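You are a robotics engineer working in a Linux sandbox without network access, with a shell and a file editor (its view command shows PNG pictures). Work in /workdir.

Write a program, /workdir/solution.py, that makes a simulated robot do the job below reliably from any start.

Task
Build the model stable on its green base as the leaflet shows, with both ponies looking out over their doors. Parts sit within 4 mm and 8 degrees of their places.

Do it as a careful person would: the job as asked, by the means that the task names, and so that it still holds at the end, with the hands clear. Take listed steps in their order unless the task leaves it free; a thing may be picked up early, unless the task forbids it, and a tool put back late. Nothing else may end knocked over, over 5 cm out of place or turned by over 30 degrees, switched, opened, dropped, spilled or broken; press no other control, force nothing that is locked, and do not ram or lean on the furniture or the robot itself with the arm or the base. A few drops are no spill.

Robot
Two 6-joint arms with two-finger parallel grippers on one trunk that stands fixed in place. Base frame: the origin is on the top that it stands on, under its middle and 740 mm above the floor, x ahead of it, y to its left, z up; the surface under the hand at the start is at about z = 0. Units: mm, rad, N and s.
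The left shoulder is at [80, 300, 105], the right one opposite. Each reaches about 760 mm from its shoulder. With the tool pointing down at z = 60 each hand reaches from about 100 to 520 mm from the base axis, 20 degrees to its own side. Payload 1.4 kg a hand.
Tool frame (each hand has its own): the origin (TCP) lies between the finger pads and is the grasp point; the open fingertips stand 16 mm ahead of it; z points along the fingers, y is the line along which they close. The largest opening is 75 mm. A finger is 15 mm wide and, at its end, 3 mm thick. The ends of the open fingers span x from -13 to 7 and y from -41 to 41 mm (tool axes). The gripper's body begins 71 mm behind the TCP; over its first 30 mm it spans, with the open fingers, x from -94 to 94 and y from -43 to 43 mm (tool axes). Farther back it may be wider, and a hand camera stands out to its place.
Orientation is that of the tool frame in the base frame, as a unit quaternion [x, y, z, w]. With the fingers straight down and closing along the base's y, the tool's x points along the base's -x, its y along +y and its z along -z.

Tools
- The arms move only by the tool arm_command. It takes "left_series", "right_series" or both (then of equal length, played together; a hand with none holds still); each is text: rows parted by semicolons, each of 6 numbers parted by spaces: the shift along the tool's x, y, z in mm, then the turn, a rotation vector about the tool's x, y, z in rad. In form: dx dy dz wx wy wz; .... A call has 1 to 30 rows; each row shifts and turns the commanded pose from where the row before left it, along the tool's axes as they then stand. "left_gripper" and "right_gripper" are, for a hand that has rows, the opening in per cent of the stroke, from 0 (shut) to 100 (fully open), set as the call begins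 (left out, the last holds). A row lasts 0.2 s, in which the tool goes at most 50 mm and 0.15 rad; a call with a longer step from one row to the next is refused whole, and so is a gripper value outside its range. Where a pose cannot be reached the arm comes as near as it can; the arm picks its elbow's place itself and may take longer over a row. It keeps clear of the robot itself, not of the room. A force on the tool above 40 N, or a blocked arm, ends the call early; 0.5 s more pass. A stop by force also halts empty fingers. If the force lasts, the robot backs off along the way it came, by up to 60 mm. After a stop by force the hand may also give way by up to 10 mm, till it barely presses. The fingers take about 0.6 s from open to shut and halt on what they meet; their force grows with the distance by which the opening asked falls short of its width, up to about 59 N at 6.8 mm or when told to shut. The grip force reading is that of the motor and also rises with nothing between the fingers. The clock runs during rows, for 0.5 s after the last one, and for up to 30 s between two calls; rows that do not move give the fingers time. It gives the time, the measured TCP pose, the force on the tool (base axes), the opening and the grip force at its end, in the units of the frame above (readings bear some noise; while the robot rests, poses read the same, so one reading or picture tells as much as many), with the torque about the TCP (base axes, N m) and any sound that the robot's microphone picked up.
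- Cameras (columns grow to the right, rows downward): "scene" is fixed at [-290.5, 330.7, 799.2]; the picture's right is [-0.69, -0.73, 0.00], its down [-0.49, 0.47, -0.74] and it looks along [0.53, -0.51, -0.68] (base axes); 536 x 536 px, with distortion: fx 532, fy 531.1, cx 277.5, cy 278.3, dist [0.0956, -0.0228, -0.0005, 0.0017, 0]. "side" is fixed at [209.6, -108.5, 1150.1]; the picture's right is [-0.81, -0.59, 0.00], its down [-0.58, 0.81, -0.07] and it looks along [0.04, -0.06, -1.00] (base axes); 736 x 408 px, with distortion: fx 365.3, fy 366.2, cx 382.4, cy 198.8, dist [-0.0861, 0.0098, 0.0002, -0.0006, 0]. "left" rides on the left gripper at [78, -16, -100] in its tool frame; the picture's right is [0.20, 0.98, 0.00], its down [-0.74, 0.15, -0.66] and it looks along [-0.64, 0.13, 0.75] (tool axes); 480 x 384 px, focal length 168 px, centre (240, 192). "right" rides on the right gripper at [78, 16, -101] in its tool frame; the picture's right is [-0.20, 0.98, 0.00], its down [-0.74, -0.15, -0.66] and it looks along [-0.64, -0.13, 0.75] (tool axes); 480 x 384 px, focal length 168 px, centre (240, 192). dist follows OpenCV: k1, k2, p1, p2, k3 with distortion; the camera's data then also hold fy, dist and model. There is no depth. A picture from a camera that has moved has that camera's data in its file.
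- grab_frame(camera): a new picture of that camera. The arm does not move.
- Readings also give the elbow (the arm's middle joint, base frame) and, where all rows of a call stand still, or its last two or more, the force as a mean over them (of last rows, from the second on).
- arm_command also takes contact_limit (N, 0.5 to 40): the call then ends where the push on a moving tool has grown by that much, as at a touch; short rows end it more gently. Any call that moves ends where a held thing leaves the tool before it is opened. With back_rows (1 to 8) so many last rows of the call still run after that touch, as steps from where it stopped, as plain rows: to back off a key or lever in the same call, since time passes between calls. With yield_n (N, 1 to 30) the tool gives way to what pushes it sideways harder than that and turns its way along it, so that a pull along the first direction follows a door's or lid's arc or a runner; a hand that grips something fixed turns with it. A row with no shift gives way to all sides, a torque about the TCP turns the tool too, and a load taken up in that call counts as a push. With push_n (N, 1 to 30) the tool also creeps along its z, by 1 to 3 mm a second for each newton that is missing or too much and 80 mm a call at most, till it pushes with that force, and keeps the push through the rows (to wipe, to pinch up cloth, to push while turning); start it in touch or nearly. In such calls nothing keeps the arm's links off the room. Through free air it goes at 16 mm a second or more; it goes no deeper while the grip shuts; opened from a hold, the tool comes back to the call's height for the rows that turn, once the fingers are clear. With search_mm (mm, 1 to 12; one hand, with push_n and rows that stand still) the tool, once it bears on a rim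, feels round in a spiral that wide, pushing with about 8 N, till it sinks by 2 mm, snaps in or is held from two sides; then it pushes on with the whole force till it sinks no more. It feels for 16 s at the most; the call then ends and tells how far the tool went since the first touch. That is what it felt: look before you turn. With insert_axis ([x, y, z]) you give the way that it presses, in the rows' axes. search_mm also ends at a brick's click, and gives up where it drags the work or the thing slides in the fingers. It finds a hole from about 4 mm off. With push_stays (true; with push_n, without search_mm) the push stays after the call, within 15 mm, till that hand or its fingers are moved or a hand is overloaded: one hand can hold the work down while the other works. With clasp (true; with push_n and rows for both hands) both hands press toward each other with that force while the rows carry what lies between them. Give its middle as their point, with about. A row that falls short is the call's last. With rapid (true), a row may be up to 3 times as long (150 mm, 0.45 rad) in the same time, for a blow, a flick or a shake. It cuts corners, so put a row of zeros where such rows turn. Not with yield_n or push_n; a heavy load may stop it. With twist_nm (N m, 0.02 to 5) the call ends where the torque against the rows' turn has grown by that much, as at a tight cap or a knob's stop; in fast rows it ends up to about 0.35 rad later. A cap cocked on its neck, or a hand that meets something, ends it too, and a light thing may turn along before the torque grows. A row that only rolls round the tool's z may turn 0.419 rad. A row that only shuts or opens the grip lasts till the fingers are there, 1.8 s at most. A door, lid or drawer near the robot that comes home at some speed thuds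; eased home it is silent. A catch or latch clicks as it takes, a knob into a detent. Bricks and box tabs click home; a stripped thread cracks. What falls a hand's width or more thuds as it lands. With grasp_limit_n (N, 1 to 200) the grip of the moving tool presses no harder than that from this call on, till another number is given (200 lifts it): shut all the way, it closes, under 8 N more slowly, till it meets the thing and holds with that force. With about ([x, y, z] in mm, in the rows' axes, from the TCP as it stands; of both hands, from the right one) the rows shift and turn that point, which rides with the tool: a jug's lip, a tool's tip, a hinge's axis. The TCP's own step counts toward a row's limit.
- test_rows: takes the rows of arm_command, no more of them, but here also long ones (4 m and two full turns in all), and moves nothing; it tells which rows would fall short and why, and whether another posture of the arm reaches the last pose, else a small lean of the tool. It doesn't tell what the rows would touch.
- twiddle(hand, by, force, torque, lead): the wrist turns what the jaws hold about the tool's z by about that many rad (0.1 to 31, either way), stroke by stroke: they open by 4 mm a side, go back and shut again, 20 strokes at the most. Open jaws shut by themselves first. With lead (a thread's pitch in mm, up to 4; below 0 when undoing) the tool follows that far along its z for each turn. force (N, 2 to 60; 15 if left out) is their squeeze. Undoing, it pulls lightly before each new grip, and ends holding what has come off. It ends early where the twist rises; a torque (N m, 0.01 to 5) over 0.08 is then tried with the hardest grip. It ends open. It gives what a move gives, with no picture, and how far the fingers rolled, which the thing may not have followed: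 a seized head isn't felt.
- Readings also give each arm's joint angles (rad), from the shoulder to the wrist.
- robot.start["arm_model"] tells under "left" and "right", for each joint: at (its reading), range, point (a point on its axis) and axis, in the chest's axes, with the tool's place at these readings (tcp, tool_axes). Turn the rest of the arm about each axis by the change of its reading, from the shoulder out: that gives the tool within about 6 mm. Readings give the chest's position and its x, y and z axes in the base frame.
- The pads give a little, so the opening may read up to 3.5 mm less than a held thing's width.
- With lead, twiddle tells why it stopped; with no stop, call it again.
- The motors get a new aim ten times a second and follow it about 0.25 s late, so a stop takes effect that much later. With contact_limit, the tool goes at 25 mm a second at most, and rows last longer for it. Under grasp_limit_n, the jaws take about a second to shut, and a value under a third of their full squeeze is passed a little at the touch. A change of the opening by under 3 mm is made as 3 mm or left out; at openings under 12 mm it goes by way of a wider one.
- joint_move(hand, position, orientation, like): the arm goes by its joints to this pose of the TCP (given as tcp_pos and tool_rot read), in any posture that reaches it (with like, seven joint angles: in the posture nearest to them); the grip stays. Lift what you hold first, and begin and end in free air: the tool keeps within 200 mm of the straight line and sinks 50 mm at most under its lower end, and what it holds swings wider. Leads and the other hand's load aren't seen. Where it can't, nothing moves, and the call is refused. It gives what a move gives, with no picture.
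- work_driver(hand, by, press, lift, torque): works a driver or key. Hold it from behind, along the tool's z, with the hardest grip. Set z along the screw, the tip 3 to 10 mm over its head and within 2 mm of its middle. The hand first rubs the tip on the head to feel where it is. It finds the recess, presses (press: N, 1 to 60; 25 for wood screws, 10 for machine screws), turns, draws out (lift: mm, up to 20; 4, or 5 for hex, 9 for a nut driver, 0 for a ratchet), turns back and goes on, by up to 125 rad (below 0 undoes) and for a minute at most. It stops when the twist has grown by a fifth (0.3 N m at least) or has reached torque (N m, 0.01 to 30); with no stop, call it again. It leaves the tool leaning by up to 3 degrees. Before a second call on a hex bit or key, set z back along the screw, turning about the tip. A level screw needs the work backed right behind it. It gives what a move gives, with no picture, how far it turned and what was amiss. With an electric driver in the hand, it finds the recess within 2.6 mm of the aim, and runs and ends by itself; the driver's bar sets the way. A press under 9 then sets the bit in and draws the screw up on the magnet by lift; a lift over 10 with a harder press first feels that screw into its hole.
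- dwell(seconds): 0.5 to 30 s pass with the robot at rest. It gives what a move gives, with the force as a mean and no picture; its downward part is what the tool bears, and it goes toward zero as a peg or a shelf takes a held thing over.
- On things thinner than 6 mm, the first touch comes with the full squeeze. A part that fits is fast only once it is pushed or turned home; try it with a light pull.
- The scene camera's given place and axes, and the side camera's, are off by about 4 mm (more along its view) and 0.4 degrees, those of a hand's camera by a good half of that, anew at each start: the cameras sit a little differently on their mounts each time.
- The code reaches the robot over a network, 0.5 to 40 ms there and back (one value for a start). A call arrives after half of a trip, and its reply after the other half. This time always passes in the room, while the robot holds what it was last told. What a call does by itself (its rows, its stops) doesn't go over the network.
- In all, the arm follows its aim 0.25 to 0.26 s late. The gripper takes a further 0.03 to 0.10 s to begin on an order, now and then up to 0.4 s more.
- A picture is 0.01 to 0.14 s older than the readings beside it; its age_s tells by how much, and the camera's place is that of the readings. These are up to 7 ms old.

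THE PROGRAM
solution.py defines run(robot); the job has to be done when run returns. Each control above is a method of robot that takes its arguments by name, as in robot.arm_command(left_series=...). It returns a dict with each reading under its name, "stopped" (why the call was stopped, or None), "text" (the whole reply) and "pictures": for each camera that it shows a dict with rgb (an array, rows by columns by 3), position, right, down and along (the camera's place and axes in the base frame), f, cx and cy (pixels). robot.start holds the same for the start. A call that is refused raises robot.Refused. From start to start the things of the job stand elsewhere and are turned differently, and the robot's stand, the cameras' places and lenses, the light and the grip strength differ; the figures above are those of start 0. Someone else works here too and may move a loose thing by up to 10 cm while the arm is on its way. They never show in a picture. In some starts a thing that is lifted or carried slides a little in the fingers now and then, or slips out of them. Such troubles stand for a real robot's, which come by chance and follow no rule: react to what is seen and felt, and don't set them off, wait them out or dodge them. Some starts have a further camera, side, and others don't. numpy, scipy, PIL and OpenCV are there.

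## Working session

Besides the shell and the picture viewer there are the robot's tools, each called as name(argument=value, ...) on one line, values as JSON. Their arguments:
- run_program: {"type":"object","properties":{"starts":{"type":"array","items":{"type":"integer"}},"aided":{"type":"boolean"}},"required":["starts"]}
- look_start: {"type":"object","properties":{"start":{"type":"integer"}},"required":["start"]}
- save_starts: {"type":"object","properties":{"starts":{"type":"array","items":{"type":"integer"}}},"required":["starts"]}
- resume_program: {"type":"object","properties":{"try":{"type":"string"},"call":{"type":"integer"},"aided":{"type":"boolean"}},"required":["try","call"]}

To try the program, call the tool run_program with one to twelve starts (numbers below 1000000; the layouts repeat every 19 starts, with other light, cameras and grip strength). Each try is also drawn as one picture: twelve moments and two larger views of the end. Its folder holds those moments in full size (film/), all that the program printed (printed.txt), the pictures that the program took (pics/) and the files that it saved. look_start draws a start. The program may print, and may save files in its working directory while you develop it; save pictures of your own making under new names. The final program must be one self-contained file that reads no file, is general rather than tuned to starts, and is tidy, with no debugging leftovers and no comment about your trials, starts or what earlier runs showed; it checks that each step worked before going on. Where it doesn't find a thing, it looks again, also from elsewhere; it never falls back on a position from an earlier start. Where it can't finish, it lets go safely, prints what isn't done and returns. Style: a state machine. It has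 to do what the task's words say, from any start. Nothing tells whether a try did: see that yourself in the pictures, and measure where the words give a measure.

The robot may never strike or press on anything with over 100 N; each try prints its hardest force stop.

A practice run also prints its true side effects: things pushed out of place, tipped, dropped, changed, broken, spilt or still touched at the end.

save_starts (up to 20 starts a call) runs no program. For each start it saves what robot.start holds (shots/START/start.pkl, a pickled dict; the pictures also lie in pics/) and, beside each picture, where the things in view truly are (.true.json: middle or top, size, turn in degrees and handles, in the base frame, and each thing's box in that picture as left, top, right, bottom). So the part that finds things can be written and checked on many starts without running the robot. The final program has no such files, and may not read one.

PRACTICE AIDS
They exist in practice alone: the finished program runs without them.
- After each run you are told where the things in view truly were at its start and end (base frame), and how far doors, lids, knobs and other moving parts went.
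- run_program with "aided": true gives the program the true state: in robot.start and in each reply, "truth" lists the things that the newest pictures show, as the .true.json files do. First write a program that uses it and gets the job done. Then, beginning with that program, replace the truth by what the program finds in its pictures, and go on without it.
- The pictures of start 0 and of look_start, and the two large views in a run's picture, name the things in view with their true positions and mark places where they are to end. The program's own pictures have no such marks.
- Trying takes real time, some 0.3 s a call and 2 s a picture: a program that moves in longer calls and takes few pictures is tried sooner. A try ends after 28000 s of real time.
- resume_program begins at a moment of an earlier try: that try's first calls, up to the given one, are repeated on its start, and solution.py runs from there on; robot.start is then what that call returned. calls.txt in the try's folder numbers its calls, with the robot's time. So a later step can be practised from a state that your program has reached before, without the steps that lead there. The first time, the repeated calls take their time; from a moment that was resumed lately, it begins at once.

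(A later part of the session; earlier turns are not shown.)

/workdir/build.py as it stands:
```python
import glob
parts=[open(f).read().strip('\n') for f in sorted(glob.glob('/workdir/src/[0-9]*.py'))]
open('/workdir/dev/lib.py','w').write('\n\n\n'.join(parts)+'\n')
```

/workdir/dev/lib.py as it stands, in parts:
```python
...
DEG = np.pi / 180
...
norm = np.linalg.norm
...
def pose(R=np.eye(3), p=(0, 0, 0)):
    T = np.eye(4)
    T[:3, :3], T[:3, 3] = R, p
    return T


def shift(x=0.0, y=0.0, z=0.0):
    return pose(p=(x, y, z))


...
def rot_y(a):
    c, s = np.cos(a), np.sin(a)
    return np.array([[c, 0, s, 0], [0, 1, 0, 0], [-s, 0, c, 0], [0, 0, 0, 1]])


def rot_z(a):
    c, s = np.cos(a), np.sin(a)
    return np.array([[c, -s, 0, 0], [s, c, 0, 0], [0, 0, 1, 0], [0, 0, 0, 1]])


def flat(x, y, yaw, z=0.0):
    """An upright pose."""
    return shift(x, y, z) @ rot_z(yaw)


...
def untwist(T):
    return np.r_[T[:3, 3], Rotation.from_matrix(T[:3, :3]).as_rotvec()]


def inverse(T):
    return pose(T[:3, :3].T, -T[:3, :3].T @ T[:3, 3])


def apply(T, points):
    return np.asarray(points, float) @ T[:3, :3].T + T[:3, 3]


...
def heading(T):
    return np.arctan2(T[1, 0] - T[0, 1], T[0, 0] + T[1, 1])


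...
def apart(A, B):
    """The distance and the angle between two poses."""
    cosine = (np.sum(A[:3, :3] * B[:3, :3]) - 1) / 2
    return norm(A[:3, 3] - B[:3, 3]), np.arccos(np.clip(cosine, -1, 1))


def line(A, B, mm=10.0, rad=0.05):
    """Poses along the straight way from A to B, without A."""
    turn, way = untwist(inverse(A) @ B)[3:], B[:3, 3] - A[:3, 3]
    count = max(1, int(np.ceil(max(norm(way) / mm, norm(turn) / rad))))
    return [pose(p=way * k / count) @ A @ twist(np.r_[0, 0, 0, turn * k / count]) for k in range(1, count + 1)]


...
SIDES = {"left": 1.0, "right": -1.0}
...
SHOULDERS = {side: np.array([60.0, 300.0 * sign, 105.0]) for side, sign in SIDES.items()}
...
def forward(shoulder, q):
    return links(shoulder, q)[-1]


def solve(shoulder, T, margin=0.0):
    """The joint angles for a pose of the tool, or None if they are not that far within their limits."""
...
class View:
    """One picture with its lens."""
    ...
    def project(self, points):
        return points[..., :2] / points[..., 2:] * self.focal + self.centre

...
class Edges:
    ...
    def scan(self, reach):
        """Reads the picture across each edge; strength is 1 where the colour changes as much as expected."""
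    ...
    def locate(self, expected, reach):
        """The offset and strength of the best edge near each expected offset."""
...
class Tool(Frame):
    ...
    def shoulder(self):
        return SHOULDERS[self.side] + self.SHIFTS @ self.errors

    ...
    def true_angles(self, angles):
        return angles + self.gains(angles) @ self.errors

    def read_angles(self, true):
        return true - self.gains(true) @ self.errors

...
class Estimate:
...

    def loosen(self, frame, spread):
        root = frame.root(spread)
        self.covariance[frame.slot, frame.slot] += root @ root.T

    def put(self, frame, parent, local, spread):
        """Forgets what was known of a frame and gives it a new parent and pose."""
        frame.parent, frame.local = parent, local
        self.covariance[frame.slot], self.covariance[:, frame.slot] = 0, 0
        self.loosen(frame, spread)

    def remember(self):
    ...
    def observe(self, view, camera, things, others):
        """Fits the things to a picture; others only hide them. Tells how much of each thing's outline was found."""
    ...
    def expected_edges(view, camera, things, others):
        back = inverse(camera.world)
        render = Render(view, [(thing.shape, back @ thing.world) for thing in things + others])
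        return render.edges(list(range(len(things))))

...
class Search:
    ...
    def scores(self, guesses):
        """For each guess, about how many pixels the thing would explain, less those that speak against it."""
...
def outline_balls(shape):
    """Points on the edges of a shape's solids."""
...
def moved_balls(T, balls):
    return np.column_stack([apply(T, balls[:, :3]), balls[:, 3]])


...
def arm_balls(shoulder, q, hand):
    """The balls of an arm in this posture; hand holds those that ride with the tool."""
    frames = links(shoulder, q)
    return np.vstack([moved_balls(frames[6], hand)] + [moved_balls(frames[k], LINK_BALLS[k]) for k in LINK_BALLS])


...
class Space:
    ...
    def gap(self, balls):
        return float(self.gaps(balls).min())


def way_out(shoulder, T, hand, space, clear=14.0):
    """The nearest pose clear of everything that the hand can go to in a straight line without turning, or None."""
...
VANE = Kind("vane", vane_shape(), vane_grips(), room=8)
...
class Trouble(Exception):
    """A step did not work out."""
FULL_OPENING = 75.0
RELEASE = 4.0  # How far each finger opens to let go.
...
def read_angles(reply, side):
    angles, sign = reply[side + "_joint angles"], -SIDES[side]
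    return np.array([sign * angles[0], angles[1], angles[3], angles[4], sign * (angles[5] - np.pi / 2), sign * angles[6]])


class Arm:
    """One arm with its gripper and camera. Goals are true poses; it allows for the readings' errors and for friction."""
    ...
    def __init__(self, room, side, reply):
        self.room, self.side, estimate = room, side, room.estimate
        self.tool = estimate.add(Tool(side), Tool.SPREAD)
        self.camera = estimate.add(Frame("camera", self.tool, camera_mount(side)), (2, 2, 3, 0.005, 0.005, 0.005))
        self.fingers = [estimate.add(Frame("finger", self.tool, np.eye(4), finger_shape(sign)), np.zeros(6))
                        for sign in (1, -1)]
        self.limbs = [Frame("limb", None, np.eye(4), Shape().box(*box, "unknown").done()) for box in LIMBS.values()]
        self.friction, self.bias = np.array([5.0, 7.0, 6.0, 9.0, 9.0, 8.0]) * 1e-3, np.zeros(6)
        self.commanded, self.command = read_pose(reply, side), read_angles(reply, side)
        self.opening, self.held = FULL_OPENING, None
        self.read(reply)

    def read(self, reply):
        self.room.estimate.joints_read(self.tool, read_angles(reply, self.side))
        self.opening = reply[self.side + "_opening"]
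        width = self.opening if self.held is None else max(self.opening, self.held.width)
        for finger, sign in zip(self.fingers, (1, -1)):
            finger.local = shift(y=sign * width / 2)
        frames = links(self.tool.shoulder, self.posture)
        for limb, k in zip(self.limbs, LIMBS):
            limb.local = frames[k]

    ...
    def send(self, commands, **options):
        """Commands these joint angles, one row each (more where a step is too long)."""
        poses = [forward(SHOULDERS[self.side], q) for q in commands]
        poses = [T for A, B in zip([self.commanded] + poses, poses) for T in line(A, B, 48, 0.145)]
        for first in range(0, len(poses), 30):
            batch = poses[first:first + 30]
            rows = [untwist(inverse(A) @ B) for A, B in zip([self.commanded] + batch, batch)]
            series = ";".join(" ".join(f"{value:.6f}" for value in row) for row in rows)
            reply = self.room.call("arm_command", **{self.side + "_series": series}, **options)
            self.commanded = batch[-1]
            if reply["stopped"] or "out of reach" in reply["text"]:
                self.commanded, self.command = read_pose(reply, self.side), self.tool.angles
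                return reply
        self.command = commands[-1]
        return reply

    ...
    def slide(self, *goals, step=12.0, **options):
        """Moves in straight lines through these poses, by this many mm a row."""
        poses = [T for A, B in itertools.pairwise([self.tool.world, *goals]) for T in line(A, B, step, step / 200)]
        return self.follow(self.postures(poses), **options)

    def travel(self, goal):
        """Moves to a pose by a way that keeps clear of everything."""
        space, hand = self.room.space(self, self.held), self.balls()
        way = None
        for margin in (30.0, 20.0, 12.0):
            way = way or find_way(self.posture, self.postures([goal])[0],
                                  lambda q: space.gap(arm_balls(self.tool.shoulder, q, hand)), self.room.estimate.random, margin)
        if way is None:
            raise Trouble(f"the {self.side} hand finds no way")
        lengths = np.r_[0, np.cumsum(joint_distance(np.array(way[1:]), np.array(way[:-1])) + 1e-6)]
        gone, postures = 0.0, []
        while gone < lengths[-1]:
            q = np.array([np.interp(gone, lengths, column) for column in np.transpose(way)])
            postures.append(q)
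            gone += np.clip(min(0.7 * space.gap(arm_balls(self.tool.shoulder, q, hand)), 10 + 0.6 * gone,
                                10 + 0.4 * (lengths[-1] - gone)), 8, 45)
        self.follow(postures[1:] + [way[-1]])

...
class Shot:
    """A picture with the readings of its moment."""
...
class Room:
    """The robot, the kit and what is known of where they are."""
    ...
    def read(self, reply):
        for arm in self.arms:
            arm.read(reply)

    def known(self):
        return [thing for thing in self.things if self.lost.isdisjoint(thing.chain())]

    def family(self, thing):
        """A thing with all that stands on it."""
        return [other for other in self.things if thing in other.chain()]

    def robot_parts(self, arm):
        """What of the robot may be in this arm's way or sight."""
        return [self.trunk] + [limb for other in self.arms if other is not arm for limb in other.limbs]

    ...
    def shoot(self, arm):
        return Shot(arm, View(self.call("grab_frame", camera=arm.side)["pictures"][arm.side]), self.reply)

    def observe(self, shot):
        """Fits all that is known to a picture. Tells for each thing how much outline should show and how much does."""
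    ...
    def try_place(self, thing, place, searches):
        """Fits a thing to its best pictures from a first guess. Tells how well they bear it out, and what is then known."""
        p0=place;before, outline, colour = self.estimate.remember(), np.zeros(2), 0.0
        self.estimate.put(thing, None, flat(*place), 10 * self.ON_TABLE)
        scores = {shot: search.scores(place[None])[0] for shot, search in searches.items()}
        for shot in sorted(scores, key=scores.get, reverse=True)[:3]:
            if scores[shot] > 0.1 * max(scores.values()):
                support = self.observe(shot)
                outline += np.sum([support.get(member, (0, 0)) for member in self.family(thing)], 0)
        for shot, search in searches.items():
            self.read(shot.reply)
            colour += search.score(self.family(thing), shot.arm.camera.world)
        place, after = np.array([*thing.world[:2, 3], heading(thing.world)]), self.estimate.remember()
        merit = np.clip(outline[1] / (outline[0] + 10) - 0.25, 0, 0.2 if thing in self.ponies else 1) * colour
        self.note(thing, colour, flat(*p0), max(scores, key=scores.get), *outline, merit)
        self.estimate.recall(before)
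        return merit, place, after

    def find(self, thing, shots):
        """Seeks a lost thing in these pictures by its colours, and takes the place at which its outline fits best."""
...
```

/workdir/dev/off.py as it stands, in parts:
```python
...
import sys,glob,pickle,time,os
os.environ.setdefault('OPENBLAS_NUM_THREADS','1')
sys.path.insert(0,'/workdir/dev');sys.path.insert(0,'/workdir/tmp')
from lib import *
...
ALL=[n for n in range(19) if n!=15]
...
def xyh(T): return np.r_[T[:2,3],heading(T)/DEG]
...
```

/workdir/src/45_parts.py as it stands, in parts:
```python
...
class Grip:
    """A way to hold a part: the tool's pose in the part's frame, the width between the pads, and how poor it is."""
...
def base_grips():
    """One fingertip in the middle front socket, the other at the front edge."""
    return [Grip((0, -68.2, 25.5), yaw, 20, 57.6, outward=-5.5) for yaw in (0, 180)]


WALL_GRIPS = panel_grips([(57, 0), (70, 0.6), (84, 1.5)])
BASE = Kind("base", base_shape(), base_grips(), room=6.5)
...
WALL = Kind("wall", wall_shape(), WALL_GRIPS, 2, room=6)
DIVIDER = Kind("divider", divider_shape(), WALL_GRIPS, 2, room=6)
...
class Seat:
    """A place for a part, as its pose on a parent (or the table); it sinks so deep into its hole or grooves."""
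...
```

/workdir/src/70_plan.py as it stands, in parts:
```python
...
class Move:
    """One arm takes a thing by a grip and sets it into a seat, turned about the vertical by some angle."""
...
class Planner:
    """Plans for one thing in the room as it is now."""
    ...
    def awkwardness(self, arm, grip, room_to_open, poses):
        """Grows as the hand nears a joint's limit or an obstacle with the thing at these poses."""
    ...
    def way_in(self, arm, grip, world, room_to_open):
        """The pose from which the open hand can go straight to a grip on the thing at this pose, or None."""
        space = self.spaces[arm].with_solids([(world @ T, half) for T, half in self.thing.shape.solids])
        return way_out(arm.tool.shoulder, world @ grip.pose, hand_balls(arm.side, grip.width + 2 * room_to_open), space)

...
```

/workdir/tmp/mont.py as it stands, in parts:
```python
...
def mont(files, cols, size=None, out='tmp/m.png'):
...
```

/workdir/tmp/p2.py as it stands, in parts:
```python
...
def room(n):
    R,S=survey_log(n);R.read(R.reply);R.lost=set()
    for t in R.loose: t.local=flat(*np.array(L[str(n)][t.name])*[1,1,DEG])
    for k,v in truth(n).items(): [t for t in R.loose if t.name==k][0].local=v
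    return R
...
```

```bash
cd /workdir; df -h . | tail -1; du -sh runs shots; ls runs | tail -3; head -5 runs/014_start4/calls.txt; python - <<'E'
import re
s=open('src/45_parts.py').read()
s=s.replace('''    """One fingertip in the middle front socket, the other at the front edge."""
    return [Grip((0, -68.2, 25.5), yaw, 20, 57.6, outward=-5.5) for yaw in (0, 180)]''','''    """One fingertip in a socket, the other at the base's edge."""
    spans = [(x, -68.2, 57.6, abs(x) / 100) for x in (-110, 0, 110)] + [(0, 93.2, 7.6, 2)]
    return [Grip((x, y, 25.5), yaw, 20, width, cost, -5.5) for x, y, width, cost in spans for yaw in (0, 180)]''')
open('src/45_parts.py','w').write(s)
s=open('src/70_plan.py').read()
s+='''

def building_ease(room, arm, base):
    """How far from their limits the joints can stay when the tall panels are fed into a base at this pose."""
    grips = [grip for grip in WALL_GRIPS if grip.cost < 0.3]

    def ease(seat, grip):
        postures = [solve(arm.tool.shoulder, base @ shift(z=z) @ seat.local @ grip.pose, -1) for z in (0, seat.depth + 6)]
        return -1 if any(q is None for q in postures) else min(map(slack, postures))

    return min(max(ease(seat, grip) for grip in grips) for step in room.steps for seat in step if seat.kind in (WALL, DIVIDER))


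def base_move(room, far=150, wide=1.0):
    """The move that slides the base to where one arm can build on it with ease, or None if it is as well left alone."""
    base, planner, random = room.base, Planner(room, room.base), room.estimate.random
    arm = min(room.arms, key=lambda arm: norm(arm.tool.shoulder - base.world[:3, 3]))
    balls, space = outline_balls(base.shape), room.space(None, *room.family(base), table=False)
    least = min(10, space.gap(moved_balls(base.world, balls)) - 1)

    def cost(world):
        distance, angle = apart(base.world, world)
        crowding = 8 / max(space.gap(moved_balls(world, balls)), 1)
        return 25 * max(0, 0.16 - building_ease(room, arm, world)) + distance / 100 + angle / 2 + crowding

    best, limit = None, cost(base.world) - 0.5
    centre, width = base.world, 1.0
    for turn in range(1500):
        if best and turn > 700:
            centre, width = best.seat.world, 0.2
        step = random.uniform(-1, 1, 3) * (far, far, wide) * width * random.random() ** 0.5
        world = shift(*step[:2]) @ centre @ rot_z(step[2])
        way = line(base.world, world, 15, 0.1)
        if apart(base.world,world)[0]>far or apart(base.world,world)[1]>wide: continue
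        if all(space.gap(moved_balls(T, balls)) > least for T in way[::-1]) and cost(world) < limit:
            for grip in sorted(BASE.grips, key=lambda grip: grip.cost + planner.awkwardness(arm, grip, BASE.room, [base.world, world])):
                if (planner.awkwardness(arm, grip, BASE.room, [base.world] + way) < 4
                        and all(planner.way_in(arm, grip, T, BASE.room) is not None for T in (base.world, world))):
                    best, limit = Move(arm, base, grip, Seat(BASE, None, world, 0), 0, 0), cost(world)
                    break
    return best
'''
open('src/70_plan.py','w').write(s)
E
python build.py; cat > tmp/p4.py <<'E'
from p2 import *
far,wide=float(sys.argv[1]),float(sys.argv[2])*DEG
for n in ALL:
    R=room(n);t0=time.time();m=base_move(R,far,wide);A=min(R.arms,key=lambda a:norm(a.tool.shoulder-R.base.world[:3,3]))
    e0=building_ease(R,A,R.base.world)
    if m is None: print(n,'%.2f'%e0,'none');continue
    W=m.seat.world;d=W[:2,3]-A.tool.shoulder[:2]
    print(n,'%.2f -> %.2f'%(e0,building_ease(R,A,W)),xyh(W)-xyh(R.base.world),'r %d'%norm(d),m.grip.pose[:2,3],'gap %d'%R.space(None,R.base,table=False).gap(moved_balls(W,outline_balls(R.base.shape))),'%.0fs'%(time.time()-t0),flush=True)
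E
(python tmp/p4.py 42 26 > tmp/o1.txt 2>&1 &) ; python tmp/p4.py 150 57 > tmp/o2.txt 2>&1; sleep 5; cat tmp/o1.txt; echo; cat tmp/o2.txt
```

```text
/dev/vda        252G  2.2G   80G   3% /
571M	runs
76M	shots
015_start16
015_start17
015_start18
1 2.8 s arm_command
2 4.3 s arm_command
3 6.2 s arm_command
4 6.2 s grab_frame
5 7.9 s arm_command
0 0.06 -> 0.16 [ 13.1   6.3 -11.1] r 226 [ -5.5 -68.2] gap 22 5s
1 -0.07 -> 0.16 [ 8.1  0.6 23.2] r 230 [  5.5 -68.2] gap 25 5s
2 0.03 -> 0.16 [-0.7  1.1 13.6] r 274 [  5.5 -68.2] gap 25 5s
3 -0.10 -> 0.16 [ -1.3   0.2 -17.6] r 330 [  5.5 -68.2] gap 32 6s
4 -0.13 -> 0.14 [ 17.1 -22.1  19.5] r 242 [ -5.5 -68.2] gap 17 5s
5 -0.02 -> 0.16 [ 21.6 -35.8  25.9] r 247 [ -5.5 -68.2] gap 44 3s
6 -0.04 -> 0.08 [ 11.7   8.3 -26. ] r 248 [  5.5 -68.2] gap 12 4s
7 -1.00 -> -0.02 [-20.6 -36.   26. ] r 333 [ -5.5 -68.2] gap 11 3s
8 -0.00 -> 0.18 [-1.5 -0.1 25.9] r 237 [ -5.5 -68.2] gap 26 4s
9 -0.12 -> 0.11 [ 23.6   7.6 -25.8] r 289 [  5.5 -68.2] gap 15 3s
10 -0.06 -> 0.16 [ 22.9  14.3 -26. ] r 299 [ -5.5 -68.2] gap 20 4s
11 -0.10 -> 0.16 [ -3.8  20.3 334.2] r 255 [  5.5 -68.2] gap 39 4s
12 -0.17 -> 0.15 [ -8.5  27.5 -26. ] r 212 [ -5.5 -68.2] gap 11 3s
13 -0.05 -> 0.13 [ 15.9 -14.2 -26. ] r 272 [  5.5 -68.2] gap 12 3s
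14 0.00 -> 0.16 [ -8.6 -26.7   9.1] r 299 [  5.5 -68.2] gap 35 5s
16 -0.23 -> 0.11 [-39.4 -10.3 334.1] r 258 [  5.5 -68.2] gap 12 3s

0 0.06 -> 0.16 [ 11.5   9.9 -10.1] r 226 [ -5.5 -68.2] gap 22 3s
1 -0.07 -> 0.16 [ 9.2  1.3 23.6] r 231 [  5.5 -68.2] gap 26 4s
2 0.03 -> 0.16 [-0.5 -0.2 13.7] r 274 [  5.5 -68.2] gap 24 4s
3 -0.10 -> 0.16 [ -1.5   1.3 -17.5] r 331 [  5.5 -68.2] gap 32 4s
4 -0.13 -> 0.18 [ 55.9 -27.9  25.1] r 281 [ -5.5 -68.2] gap 18 3s
5 -0.02 -> 0.16 [ 21.5 -12.4  32.6] r 239 [ -5.5 -68.2] gap 37 4s
6 -0.04 -> 0.16 [  5.1  -6.3 -46.9] r 239 [  5.5 -68.2] gap 29 4s
7 -1.00 -> 0.16 [-18.2 -46.6  38.1] r 336 [ -5.5 -68.2] gap 18 2s
8 -0.00 -> 0.18 [-1.1 -0.8 26. ] r 238 [ -5.5 -68.2] gap 26 3s
9 -0.12 -> 0.16 [  -6.2    2.9 -312.2] r 259 [  5.5 -68.2] gap 26 4s
10 -0.06 -> 0.16 [  0.7   0.5 -32.7] r 275 [ -5.5 -68.2] gap 35 5s
11 -0.10 -> 0.16 [  0.6   7.  331.2] r 255 [  5.5 -68.2] gap 27 4s
12 -0.17 -> 0.16 [  5.9   3.8 -34.1] r 220 [ -5.5 -68.2] gap 19 2s
13 -0.05 -> 0.16 [  1.9 -27.  -33.4] r 256 [  5.5 -68.2] gap 25 4s
14 0.00 -> 0.16 [ -6.7 -24.7   9.8] r 300 [  5.5 -68.2] gap 32 4s
16 -0.23 -> 0.18 [ 11.4 -28.2 320.5] r 306 [  5.5 -68.2] gap 25 3s
17 0.16 none
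18 0.07 -> 0.16 [ -16.    -4.6 -353.4] r 246 [  5.5 -68.2] gap 35 4s
```

```bash
cd /workdir; python - <<'E'
s=open('src/30_vision.py').read()
s=s.replace('''    def loosen(self, frame, spread):
        root = frame.root(spread)
''','''    def loosen(self, frame, spread, own_axes=True):
        root = frame.root(spread) if own_axes else np.diag(spread)
''')
s=s.replace('''    def put(self, frame, parent, local, spread):
        """Forgets what was known of a frame and gives it a new parent and pose."""
        frame.parent, frame.local = parent, local
        self.covariance[frame.slot], self.covariance[:, frame.slot] = 0, 0
        self.loosen(frame, spread)
''','''    def put(self, frame, parent, local, spread, own_axes=True):
        """Forgets what was known of a frame and gives it a new parent and pose."""
        frame.parent, frame.local = parent, local
        self.covariance[frame.slot], self.covariance[:, frame.slot] = 0, 0
        self.loosen(frame, spread, own_axes)
''')
open('src/30_vision.py','w').write(s)
s=open('src/60_room.py').read()
s=s.replace("p0=place;","").replace("        self.note(thing, colour, flat(*p0), max(scores, key=scores.get), *outline, merit)\n","")
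open('src/60_room.py','w').write(s)
s=open('src/50_arm.py').read()
s=s.replace("self.opening, self.held = FULL_OPENING, None","self.opening, self.held, self.held_width = FULL_OPENING, None, 0.0")
s=s.replace("max(self.opening, self.held.width)","max(self.opening, self.held_width)")
s=s.replace('''    def travel(self, goal):
        """Moves to a pose by a way that keeps clear of everything."""
        space, hand = self.room.space(self, self.held), self.balls()
''','''    def relax(self):
        """Takes the strain off whatever the hand is touching."""
        self.send([self.tool.angles + self.bias])

    def withdraw(self):
        """Leaves a tight spot in a straight line."""
        space, hand = self.room.space(self, self.held), self.balls()
        there = way_out(self.tool.shoulder, self.tool.world, hand, space)
        if there is not None and apart(there, self.tool.world)[0] > 1:
            self.slide(there, step=8)

    def travel(self, goal):
        """Moves to a pose by a way that keeps clear of everything."""
        self.withdraw()
        space, hand = self.room.space(self, self.held), self.balls()
''')
s+='''
    def station(self, reach, height, tilt, bearing):
        """A pose of the hand at a bearing from its shoulder, in degrees outward."""
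        return (shift(*SHOULDERS[self.side][:2]) @ rot_z(bearing * DEG * SIDES[self.side]) @ shift(reach, 0, height)
                @ rot_y(np.pi - tilt * DEG))

    def park(self):
        rest = self.station(200, 200, 15, 60)
        if apart(rest, self.tool.world)[0] > 30:
            self.travel(rest)

    def viewpoints(self, point):
        """Poses well above the parts from which the camera has a good view of a point, the best first."""
        way, found = point - self.tool.shoulder, []
        space, hand = self.room.space(self, self.held), self.balls()
        for turn, tilt, height, back in itertools.product((0, -0.5, 0.5), (0, 12, 24, 36, 48), (160, 190, 230, 280),
                                                          (-30, 0, 30, 60, 100, 150, 220)):
            T = flat(*point[:2], np.arctan2(way[1], way[0]) + turn, height) @ shift(-back) @ rot_y(np.pi - tilt * DEG)
            q, seen = solve(self.tool.shoulder, T, 0.08), apply(inverse(T @ self.camera.local), point)
            if q is not None and seen[2] > 50:
                found.append((norm(seen) / 100 + ((seen[1] / seen[2] + 0.35) / 0.4) ** 2 + abs(turn), T, q))
        for _, T, q in sorted(found, key=lambda entry: entry[0]):
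            if space.gap(arm_balls(self.tool.shoulder, q, hand)) > 25:
                yield T
'''
open('src/50_arm.py','w').write(s)
open('src/80_handling.py','w').write('''# ---------------------------------------------------------------- handling parts

def survey(room):
    """Looks over the table with both hands' cameras and seeks what is lost."""
    shots = []
    for arm in room.arms:
        if arm.held is None:
            if arm.tool.world[2, 3] < 150 and not room.known():
                arm.slide(shift(z=55) @ arm.tool.world @ rot_y(-15 * DEG), step=20)
                arm.grip(30)
            for reach, height, tilt, bearings in ((200, 185, 9, (-45, -5, 35, 72)), (220, 268, 28, (-40, 10, 60))):
                for bearing in bearings:
                    arm.travel(arm.station(reach, height, tilt, bearing))
                    shots.append(room.shoot(arm))
        arm.park()
    for thing in room.loose * 2:
        if thing in room.lost and room.find(thing, shots) and thing in (room.panel_rack, room.roof, room.leaflet):
            for shot in shots:
                room.observe(shot)
    for shot in shots:
        room.observe(shot)
    room.read(room.reply)


def take(arm, thing, grip):
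    """Goes to a thing with open fingers, looking as it goes, and shuts them on it."""
    room, kind = arm.room, thing.kind
    arm.grip(grip.width + 2 * kind.room)
    entry = Planner(room, thing).way_in(arm, grip, thing.world, kind.room)
    if entry is None:
        raise Trouble(f"there is no way to the {thing.name}")
    back = entry[:3, 3] - (thing.world @ grip.pose)[:3, 3]
    arm.travel(entry)
    arm.look()
    for part in (1, 0.5, 0):
        arm.slide(pose(p=part * back) @ thing.world @ grip.pose, step=8)
        arm.look()
        room.note("take", thing, inverse(thing.world @ grip.pose) @ pose(p=-part * back) @ arm.tool.world)
    arm.grip(0, grasp_limit_n=kind.force)
    arm.send([arm.command] * 3)
    room.note("opening %.1f" % arm.opening)
    if abs(arm.opening - grip.width + 1) > 3:
        raise Trouble(f"the fingers missed the {thing.name}")


def slide_base(move):
    """Drags the base over the table."""
    arm, base, goal, room = move.arm, move.thing, move.seat.world, move.arm.room
    take(arm, base, move.grip)
    lead = np.eye(4)
    for _ in range(3):
        room.estimate.loosen(base, 3 * room.ON_TABLE)
        arm.look()
        room.note("drag", base, inverse(goal) @ base.world)
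        distance, angle = apart(base.world, goal)
        if distance < 4 and angle < 1.5 * DEG:
            break
        hand = arm.tool.world
        lead = goal @ inverse(base.world)
        aim = forward(arm.tool.shoulder, arm.tool.true_angles(arm.command - arm.bias))
        arm.send([arm.tool.read_angles(q) + arm.bias for q in arm.postures(line(aim, lead @ aim, 4, 0.03))])
        moved = arm.tool.world @ inverse(hand) @ base.world
        room.estimate.put(base, None, flat(*moved[:2, 3], heading(moved)), 3 * room.ON_TABLE)
    arm.relax()
    arm.grip(move.grip.width + 2 * RELEASE)
    room.estimate.loosen(base, 3 * room.ON_TABLE)
    arm.look()
    room.note("dragged", base, inverse(goal) @ base.world)
    arm.withdraw()
''')
E
python build.py
cat > dev/h.py <<'E'
# development harness: logging, checkpoints
import sys,os,pickle,time,glob
sys.path.insert(0,'/workdir/dev');sys.path.insert(0,'/workdir/tmp')
from lib import *
import lib
np.set_printoptions(precision=1,suppress=True,linewidth=170)
def d6(T): return untwist(T)*[1,1,1,1/DEG,1/DEG,1/DEG]
def xyh(T): return np.r_[T[:2,3],heading(T)/DEG]
def fmt(a):
    if isinstance(a,Frame): return a.name
    if isinstance(a,np.ndarray) and a.shape==(4,4): return '['+' '.join('%.1f'%v for v in d6(a))+']'
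    if isinstance(a,np.ndarray): return '['+' '.join('%.1f'%v for v in a.ravel())+']'
    if isinstance(a,float): return '%.2f'%a
    return str(a)
def note(self,*a):
    with open('log.txt','a') as f: f.write('%d %s\n'%(getattr(self,'calls',0),' '.join(map(fmt,a))))
Room.note=note
_call=Room.call
def call(self,control,**a):
    r=_call(self,control,**a);self.calls=getattr(self,'calls',0)+1
    if r.get('stopped') or 'out of reach' in r.get('text',''): self.note('STOP',r['stopped'],r['text'][:200].replace('\n',' '))
    t=r.get('text','')
    for l in t.split('\n'):
        if 'sound' in l.lower() or 'heard' in l.lower(): self.note('SOUND',l[:150])
    return r
Room.call=call
def dump(R,name,*more):
    rb=R.robot;R.robot=None;pickle.dump((R,)+more,open(name,'wb'));R.robot=rb
_look=Arm.look
def look(self):
    R=self.room;shot=R.shoot(self);os.makedirs('st',exist_ok=True);dump(R,'st/%04d.pkl'%R.calls,shot.arm,shot.view.rgb.astype('u1'),shot.view.focal,shot.view.centre)
    s=R.observe(shot)
    if not shot.fitted: R.note('UNFITTED')
    return s
Arm.look=look
E
cat > solution.py <<'E'
import sys; sys.path.insert(0,'/workdir/dev')
from h import *
def run(robot):
    R=Room(robot);survey(R);R.note('lost',[t.name for t in R.lost]);dump(R,'ck%d.pkl'%R.calls)
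    A=min(R.arms,key=lambda a:norm(a.tool.shoulder-R.base.world[:3,3]))
    R.estimate.loosen(R.base,3*R.ON_TABLE);A.travel(next(A.viewpoints(R.base.world[:3,3])));A.look()
    m=base_move(R)
    if m: R.note('base',xyh(R.base.world),xyh(m.seat.world));slide_base(m)
    A.park();dump(R,'ck%d.pkl'%R.calls)
    v=[t for t in R.things if t.kind is VANE][0];A=min(R.arms,key=lambda a:norm(a.tool.shoulder-v.world[:3,3]))
    A.grip(30)
    A.travel(next(A.viewpoints(v.world[:3,3]+(0,0,40))));A.look()
    n=0
    for yaw in (0,45,90,135,180,225,270,315):
        for tilt in (50,35,20):
            T=v.world@shift(z=66)@rot_z(yaw*DEG)@rot_y(np.pi-tilt*DEG)@shift(-5,0,-50)
            q=solve(A.tool.shoulder,T,.05)
            if q is not None and R.space(A).gap(arm_balls(A.tool.shoulder,q,A.balls()))>12:
                A.travel(T);A.look();R.note('vane view',yaw,tilt);break
    A.park()
E
```

```text
(no output)
```

run_program(starts=[7,9])

```text
start 7: the program ran to its end; ended at 158 s after 71 calls; force stops 0; side effects: none; picture: runs/016_start7/film.png
truly, at the start (base frame, mm): stable base middle [412.0, -298.0, 8.0], turned -92.0 degrees; grooved post middle [370.0, 211.0, 64.0], turned -94.0 degrees; grooved post middle [367.0, 164.0, 64.0], turned -94.0 degrees; grooved post middle [363.0, 116.0, 64.0], turned -94.0 degrees; grooved post middle [360.0, 68.0, 64.0], turned -94.0 degrees; grooved post middle [356.0, 20.0, 64.0], turned -94.0 degrees; grooved post middle [352.0, -28.0, 64.0], turned -94.0 degrees; red wall middle [140.0, 69.0, 55.0], turned 23.0 degrees; red wall middle [155.0, 33.0, 55.0], turned 23.0 degrees; red wall middle [170.0, -3.0, 55.0], turned 23.0 degrees; red wall middle [185.0, -39.0, 55.0], turned 23.0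 degrees; stall divider middle [200.0, -75.0, 55.0], turned 23.0 degrees; green half door middle [215.0, -111.0, 33.0], turned 23.0 degrees; green half door middle [230.0, -147.0, 33.0], turned 23.0 degrees; brown pony middle [249.0, -415.0, 39.0], turned -117.0 degrees; grey pony middle [217.0, -259.0, 39.0], turned -43.0 degrees
truly, at the end (base frame, mm): stable base middle [390.0, -350.0, 8.0], turned -54.0 degrees; grooved post middle [370.0, 211.0, 64.0], turned -94.0 degrees; grooved post middle [367.0, 164.0, 64.0], turned -94.0 degrees; grooved post middle [363.0, 116.0, 64.0], turned -94.0 degrees; grooved post middle [360.0, 68.0, 64.0], turned -94.0 degrees; grooved post middle [356.0, 20.0, 64.0], turned -94.0 degrees; grooved post middle [352.0, -28.0, 64.0], turned -94.0 degrees; red wall middle [140.0, 69.0, 55.0], turned 23.0 degrees; red wall middle [155.0, 33.0, 55.0], turned 23.0 degrees; red wall middle [170.0, -3.0, 55.0], turned 23.0 degrees; red wall middle [185.0, -39.0, 55.0], turned 23.0 degrees; stall divider middle [200.0, -75.0, 55.0], turned 23.0 degrees; green half door middle [215.0, -111.0, 33.0], turned 23.0 degrees; green half door middle [230.0, -147.0, 33.0], turned 23.0 degrees; brown pony middle [249.0, -415.0, 39.0], turned -117.0 degrees; grey pony middle [217.0, -259.0, 39.0], turned -43.0 degrees

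start 9: the program ran to its end; ended at 143 s after 66 calls; force stops 0; side effects: none; picture: runs/016_start9/film.png
truly, at the start (base frame, mm): stable base middle [321.0, -255.0, 8.0], turned 178.0 degrees; grooved post middle [363.0, 157.0, 64.0], turned -66.0 degrees; grooved post middle [382.0, 113.0, 64.0], turned -66.0 degrees; grooved post middle [402.0, 69.0, 64.0], turned -66.0 degrees; grooved post middle [422.0, 25.0, 64.0], turned -66.0 degrees; grooved post middle [442.0, -18.0, 64.0], turned -66.0 degrees; grooved post middle [461.0, -62.0, 64.0], turned -66.0 degrees; red wall middle [138.0, 128.0, 55.0], turned 12.0 degrees; red wall middle [146.0, 90.0, 55.0], turned 12.0 degrees; red wall middle [154.0, 52.0, 55.0], turned 12.0 degrees; red wall middle [162.0, 14.0, 55.0], turned 12.0 degrees; stall divider middle [170.0, -25.0, 55.0], turned 12.0 degrees; green half door middle [178.0, -63.0, 33.0], turned 12.0 degrees; green half door middle [186.0, -101.0, 33.0], turned 12.0 degrees; brown pony middle [150.0, -437.0, 39.0], turned 101.0 degrees; grey pony middle [225.0, -553.0, 39.0], turned -62.0 degrees
truly, at the end (base frame, mm): stable base middle [313.0, -251.0, 8.0], turned -132.0 degrees; grooved post middle [363.0, 157.0, 64.0], turned -66.0 degrees; grooved post middle [382.0, 113.0, 64.0], turned -66.0 degrees; grooved post middle [402.0, 69.0, 64.0], turned -66.0 degrees; grooved post middle [422.0, 25.0, 64.0], turned -66.0 degrees; grooved post middle [442.0, -18.0, 64.0], turned -66.0 degrees; grooved post middle [461.0, -62.0, 64.0], turned -66.0 degrees; red wall middle [138.0, 128.0, 55.0], turned 12.0 degrees; red wall middle [146.0, 90.0, 55.0], turned 12.0 degrees; red wall middle [154.0, 52.0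, 55.0], turned 12.0 degrees; red wall middle [162.0, 14.0, 55.0], turned 12.0 degrees; stall divider middle [170.0, -25.0, 55.0], turned 12.0 degrees; green half door middle [178.0, -63.0, 33.0], turned 12.0 degrees; green half door middle [186.0, -101.0, 33.0], turned 12.0 degrees; brown pony middle [150.0, -437.0, 39.0], turned 101.0 degrees; grey pony middle [225.0, -553.0, 39.0], turned -62.0 degrees
```

```bash
cd /workdir; cat runs/016_start7/log.txt runs/016_start9/log.txt; ls runs/016_start9 runs/016_start9/pics | tr '\n' ' '; cat tmp/mont.py
```

```text
34 lost []
36 base [414.5 -297.8 -92.1] [394.7 -352.4 -54.8]
41 take base [1.8 -1.8 0.5 0.4 0.2 -0.5]
43 take base [-0.5 0.4 -2.3 -0.4 0.3 0.1]
45 take base [-0.7 -0.1 0.9 -0.3 -0.2 0.3]
47 opening 57.3
48 drag base [-33.1 47.7 -0.0 -0.0 -0.0 -37.3]
50 drag base [-6.3 3.4 0.0 -0.0 -0.0 -1.3]
52 drag base [-3.0 -0.6 0.0 -0.0 -0.0 0.9]
55 dragged base [-3.4 -0.4 0.0 -0.0 -0.0 1.0]
62 vane view 0 35
65 vane view 45 50
67 vane view 90 50
69 vane view 135 20
34 lost []
36 base [321.3 -255.4 178.3] [311.7 -253.7 -133.9]
41 take base [-1.4 -0.3 -1.1 0.1 -0.4 0.1]
43 take base [0.2 1.4 -1.1 0.2 -0.2 -0.1]
45 take base [-0.1 -0.1 -0.8 0.2 -0.2 -0.2]
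47 opening 57.2
48 drag base [-5.0 8.1 0.0 -0.0 0.0 -47.8]
50 drag base [-5.4 5.7 0.0 0.0 0.0 -3.8]
52 drag base [-3.0 -1.0 0.0 -0.0 0.0 1.6]
56 dragged base [-2.6 -1.1 0.0 0.0 0.0 1.9]
63 vane view 0 50
65 vane view 45 50
runs/016_start9: calls.txt ck34.pkl ck58.pkl film film.png log.txt pics printed.txt solution.py st  runs/016_start9/pics: 000_left.json 000_left.png 000_right.json 000_right.png 000_scene.json 000_scene.png 000_side.json 000_side.png 005_left.json 005_left.png 007_left.json 007_left.png 010_left.json 010_left.png 012_left.json 012_left.png 015_left.json 015_left.png 017_left.json 017_left.png 020_left.json 020_left.png 026_right.json 026_right.png 028_right.json 028_right.png 031_right.json 031_right.png 033_right.json 033_right.png 036_right.json 036_right.png 038_right.json 038_right.png 041_right.json 041_right.png 045_right.json 045_right.png 049_right.json 049_right.png 051_right.json 051_right.png 054_right.json 054_right.png 056_right.json 056_right.png 059_right.json 059_right.png 062_right.json 062_right.png 064_right.json 064_right.png 068_right.json 068_right.png 075_right.json 075_right.png 078_right.json 078_right.png 080_right.json 080_right.png import cv2, numpy as np, sys, os
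def mont(files, cols, size=None, out='tmp/m.png'):
    ims=[]
    for f in files:
        im=cv2.imread(f) if isinstance(f,str) else f
        if im is None: im=np.zeros((10,10,3),np.uint8)
        if size:
            s=min(size[0]/im.shape[1], size[1]/im.shape[0])
            im=cv2.resize(im,None,fx=s,fy=s,interpolation=cv2.INTER_AREA if s<1 else cv2.INTER_CUBIC)
        ims.append(im)
    W=max(i.shape[1] for i in ims);H=max(i.shape[0] for i in ims)
    rows=(len(ims)+cols-1)//cols
    M=np.zeros((rows*H,cols*W,3),np.uint8)
    for k,i in enumerate(ims):
        r,c=divmod(k,cols); M[r*H:r*H+i.shape[0],c*W:c*W+i.shape[1]]=i
    cv2.imwrite(out,M)
```

View /workdir/runs/016_start9/film.png

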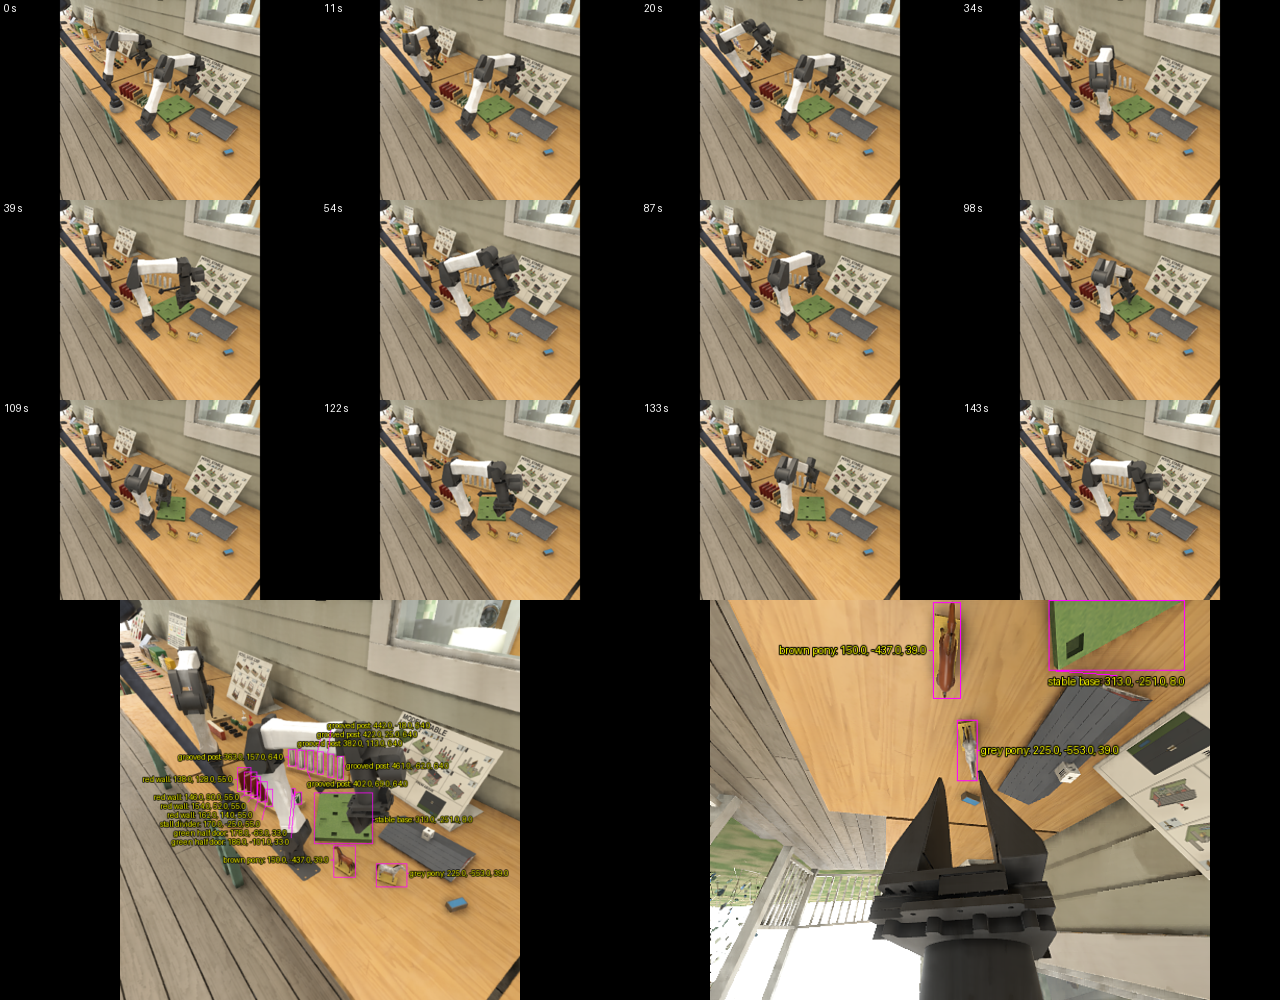

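```bash
cd /workdir; head -8 runs/016_start9/calls.txt; tail -2 runs/016_start9/calls.txt; cat > dev/v.py <<'E'
# offline viewing of saved looks
import sys,os
os.environ.setdefault('OPENBLAS_NUM_THREADS','1')
sys.path.insert(0,'/workdir/dev');sys.path.insert(0,'/workdir/tmp')
from h import *
from mont import mont
Room.note=lambda s,*a:print(*map(fmt,a))
def run_dir(r): return r if '/' in str(r) else sorted(glob.glob('/workdir/runs/%s*'%r))[0]
def looks(r): return sorted(int(os.path.basename(f)[:4]) for f in glob.glob(run_dir(r)+'/st/*.pkl'))
def load(r,k,fit=True):
    R,arm,rgb,f,c=pickle.load(open(run_dir(r)+'/st/%04d.pkl'%k,'rb'))[:5]
    shot=Shot(arm,View(dict(rgb=rgb,f=f,cx=c[0]+.5,cy=c[1]+.5)),R.reply)
    if fit: shot.support=R.observe(shot)
    return R,shot
def overlay(R,shot,sc=2,crop=None,label='',wire=(),dots=True,at=None,size=100):
    arm,view=shot.arm,shot.view;R.read(shot.reply)
    if at is not None:
        u,v=view.project(apply(inverse(arm.camera.world),at));w,h=(size,size) if np.isscalar(size) else size
        crop=(int(np.clip(u-w/2,0,480-w)),int(np.clip(v-h/2,0,384-h)),w,h)
    x,y,w,h=crop or (0,0,480,270)
    im=cv2.resize(view.rgb[y:y+h,x:x+w,::-1].astype('u1'),None,fx=sc,fy=sc,interpolation=cv2.INTER_CUBIC)
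    P=lambda uv:tuple(np.round(((uv-(x,y)+.5)*sc-.5)*8).astype(int).tolist())
    if dots:
      edges=R.estimate.expected_edges(view,arm.camera,R.known()+arm.fingers,[R.table,arm.limbs[-1]]+R.robot_parts(arm))
      if len(edges.item):
        edges.scan(2);off,q=edges.locate(np.zeros(len(edges.item)),1.5)
        for uv,o,g in zip(view.project(edges.points),off,q):
            cv2.circle(im,P(uv),7,(255,0,255) if abs(o)<1 and g>.25 else (255,255,0),-1,cv2.LINE_AA,3)
    for f in wire:
        E=apply(inverse(arm.camera.world)@f.world,f.shape.edges)
        for a,b in E[(E[:,:,2]>10).all(1)]: cv2.line(im,P(view.project(a)),P(view.project(b)),(0,0,255),1,cv2.LINE_AA,3)
    cv2.putText(im,str(label),(5,20),0,.6,(255,0,0),2);return im
def kind(R,k): return [t for t in R.things if t.kind.name==k]
E
cat > tmp/t.py <<'E'
from v import *
ims=[]
for r,ks in (('016_start7',(62,65,67,69)),('016_start9',(63,65))):
  for k in ks:
    R,s=load(r,k);v=kind(R,'vane')[0]
    ims.append(overlay(R,s,4,at=apply(v.world,(0,0,45)),size=100,dots=False,label=k))
mont(ims,3)
E
PYTHONPATH=dev python tmp/t.py
```

```text
1 1.1 s arm_command
2 2.7 s arm_command
3 6.0 s arm_command
4 6.0 s grab_frame
5 8.7 s arm_command
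6 8.7 s grab_frame
7 11.4 s arm_command
8 11.4 s grab_frame
65 138.0 s grab_frame
66 143.0 s arm_commandTraceback (most recent call last):
  File "/workdir/tmp/t.py", line 1, in <module>
    from v import *
  File "/workdir/dev/v.py", line 5, in <module>
    from h import *
  File "/workdir/dev/h.py", line 4, in <module>
    from lib import *
  File "/workdir/dev/lib.py", line 8, in <module>
    import cv2
ModuleNotFoundError: No module named 'cv2'
```

View /workdir/tmp/m.png

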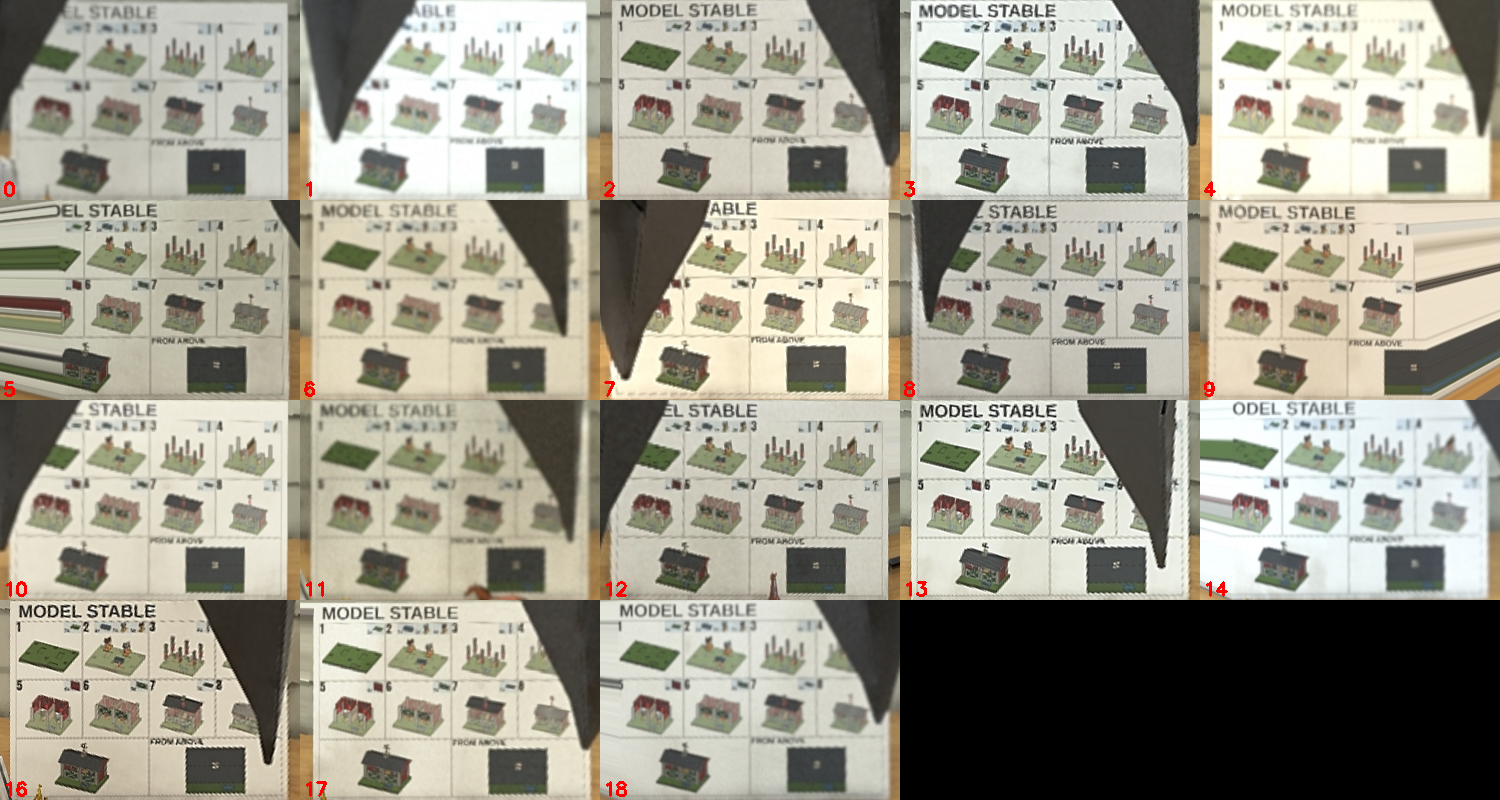

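```bash
cd /workdir; printf '#!/bin/bash\ncd /workdir; rm -f tmp/m.png; PYTHONPATH=/workdir/dev:/workdir/tmp:$PYTHONPATH OPENBLAS_NUM_THREADS=1 python "$@"\n' > r; chmod +x r
./r tmp/t.py
```

```text
(no output)
```

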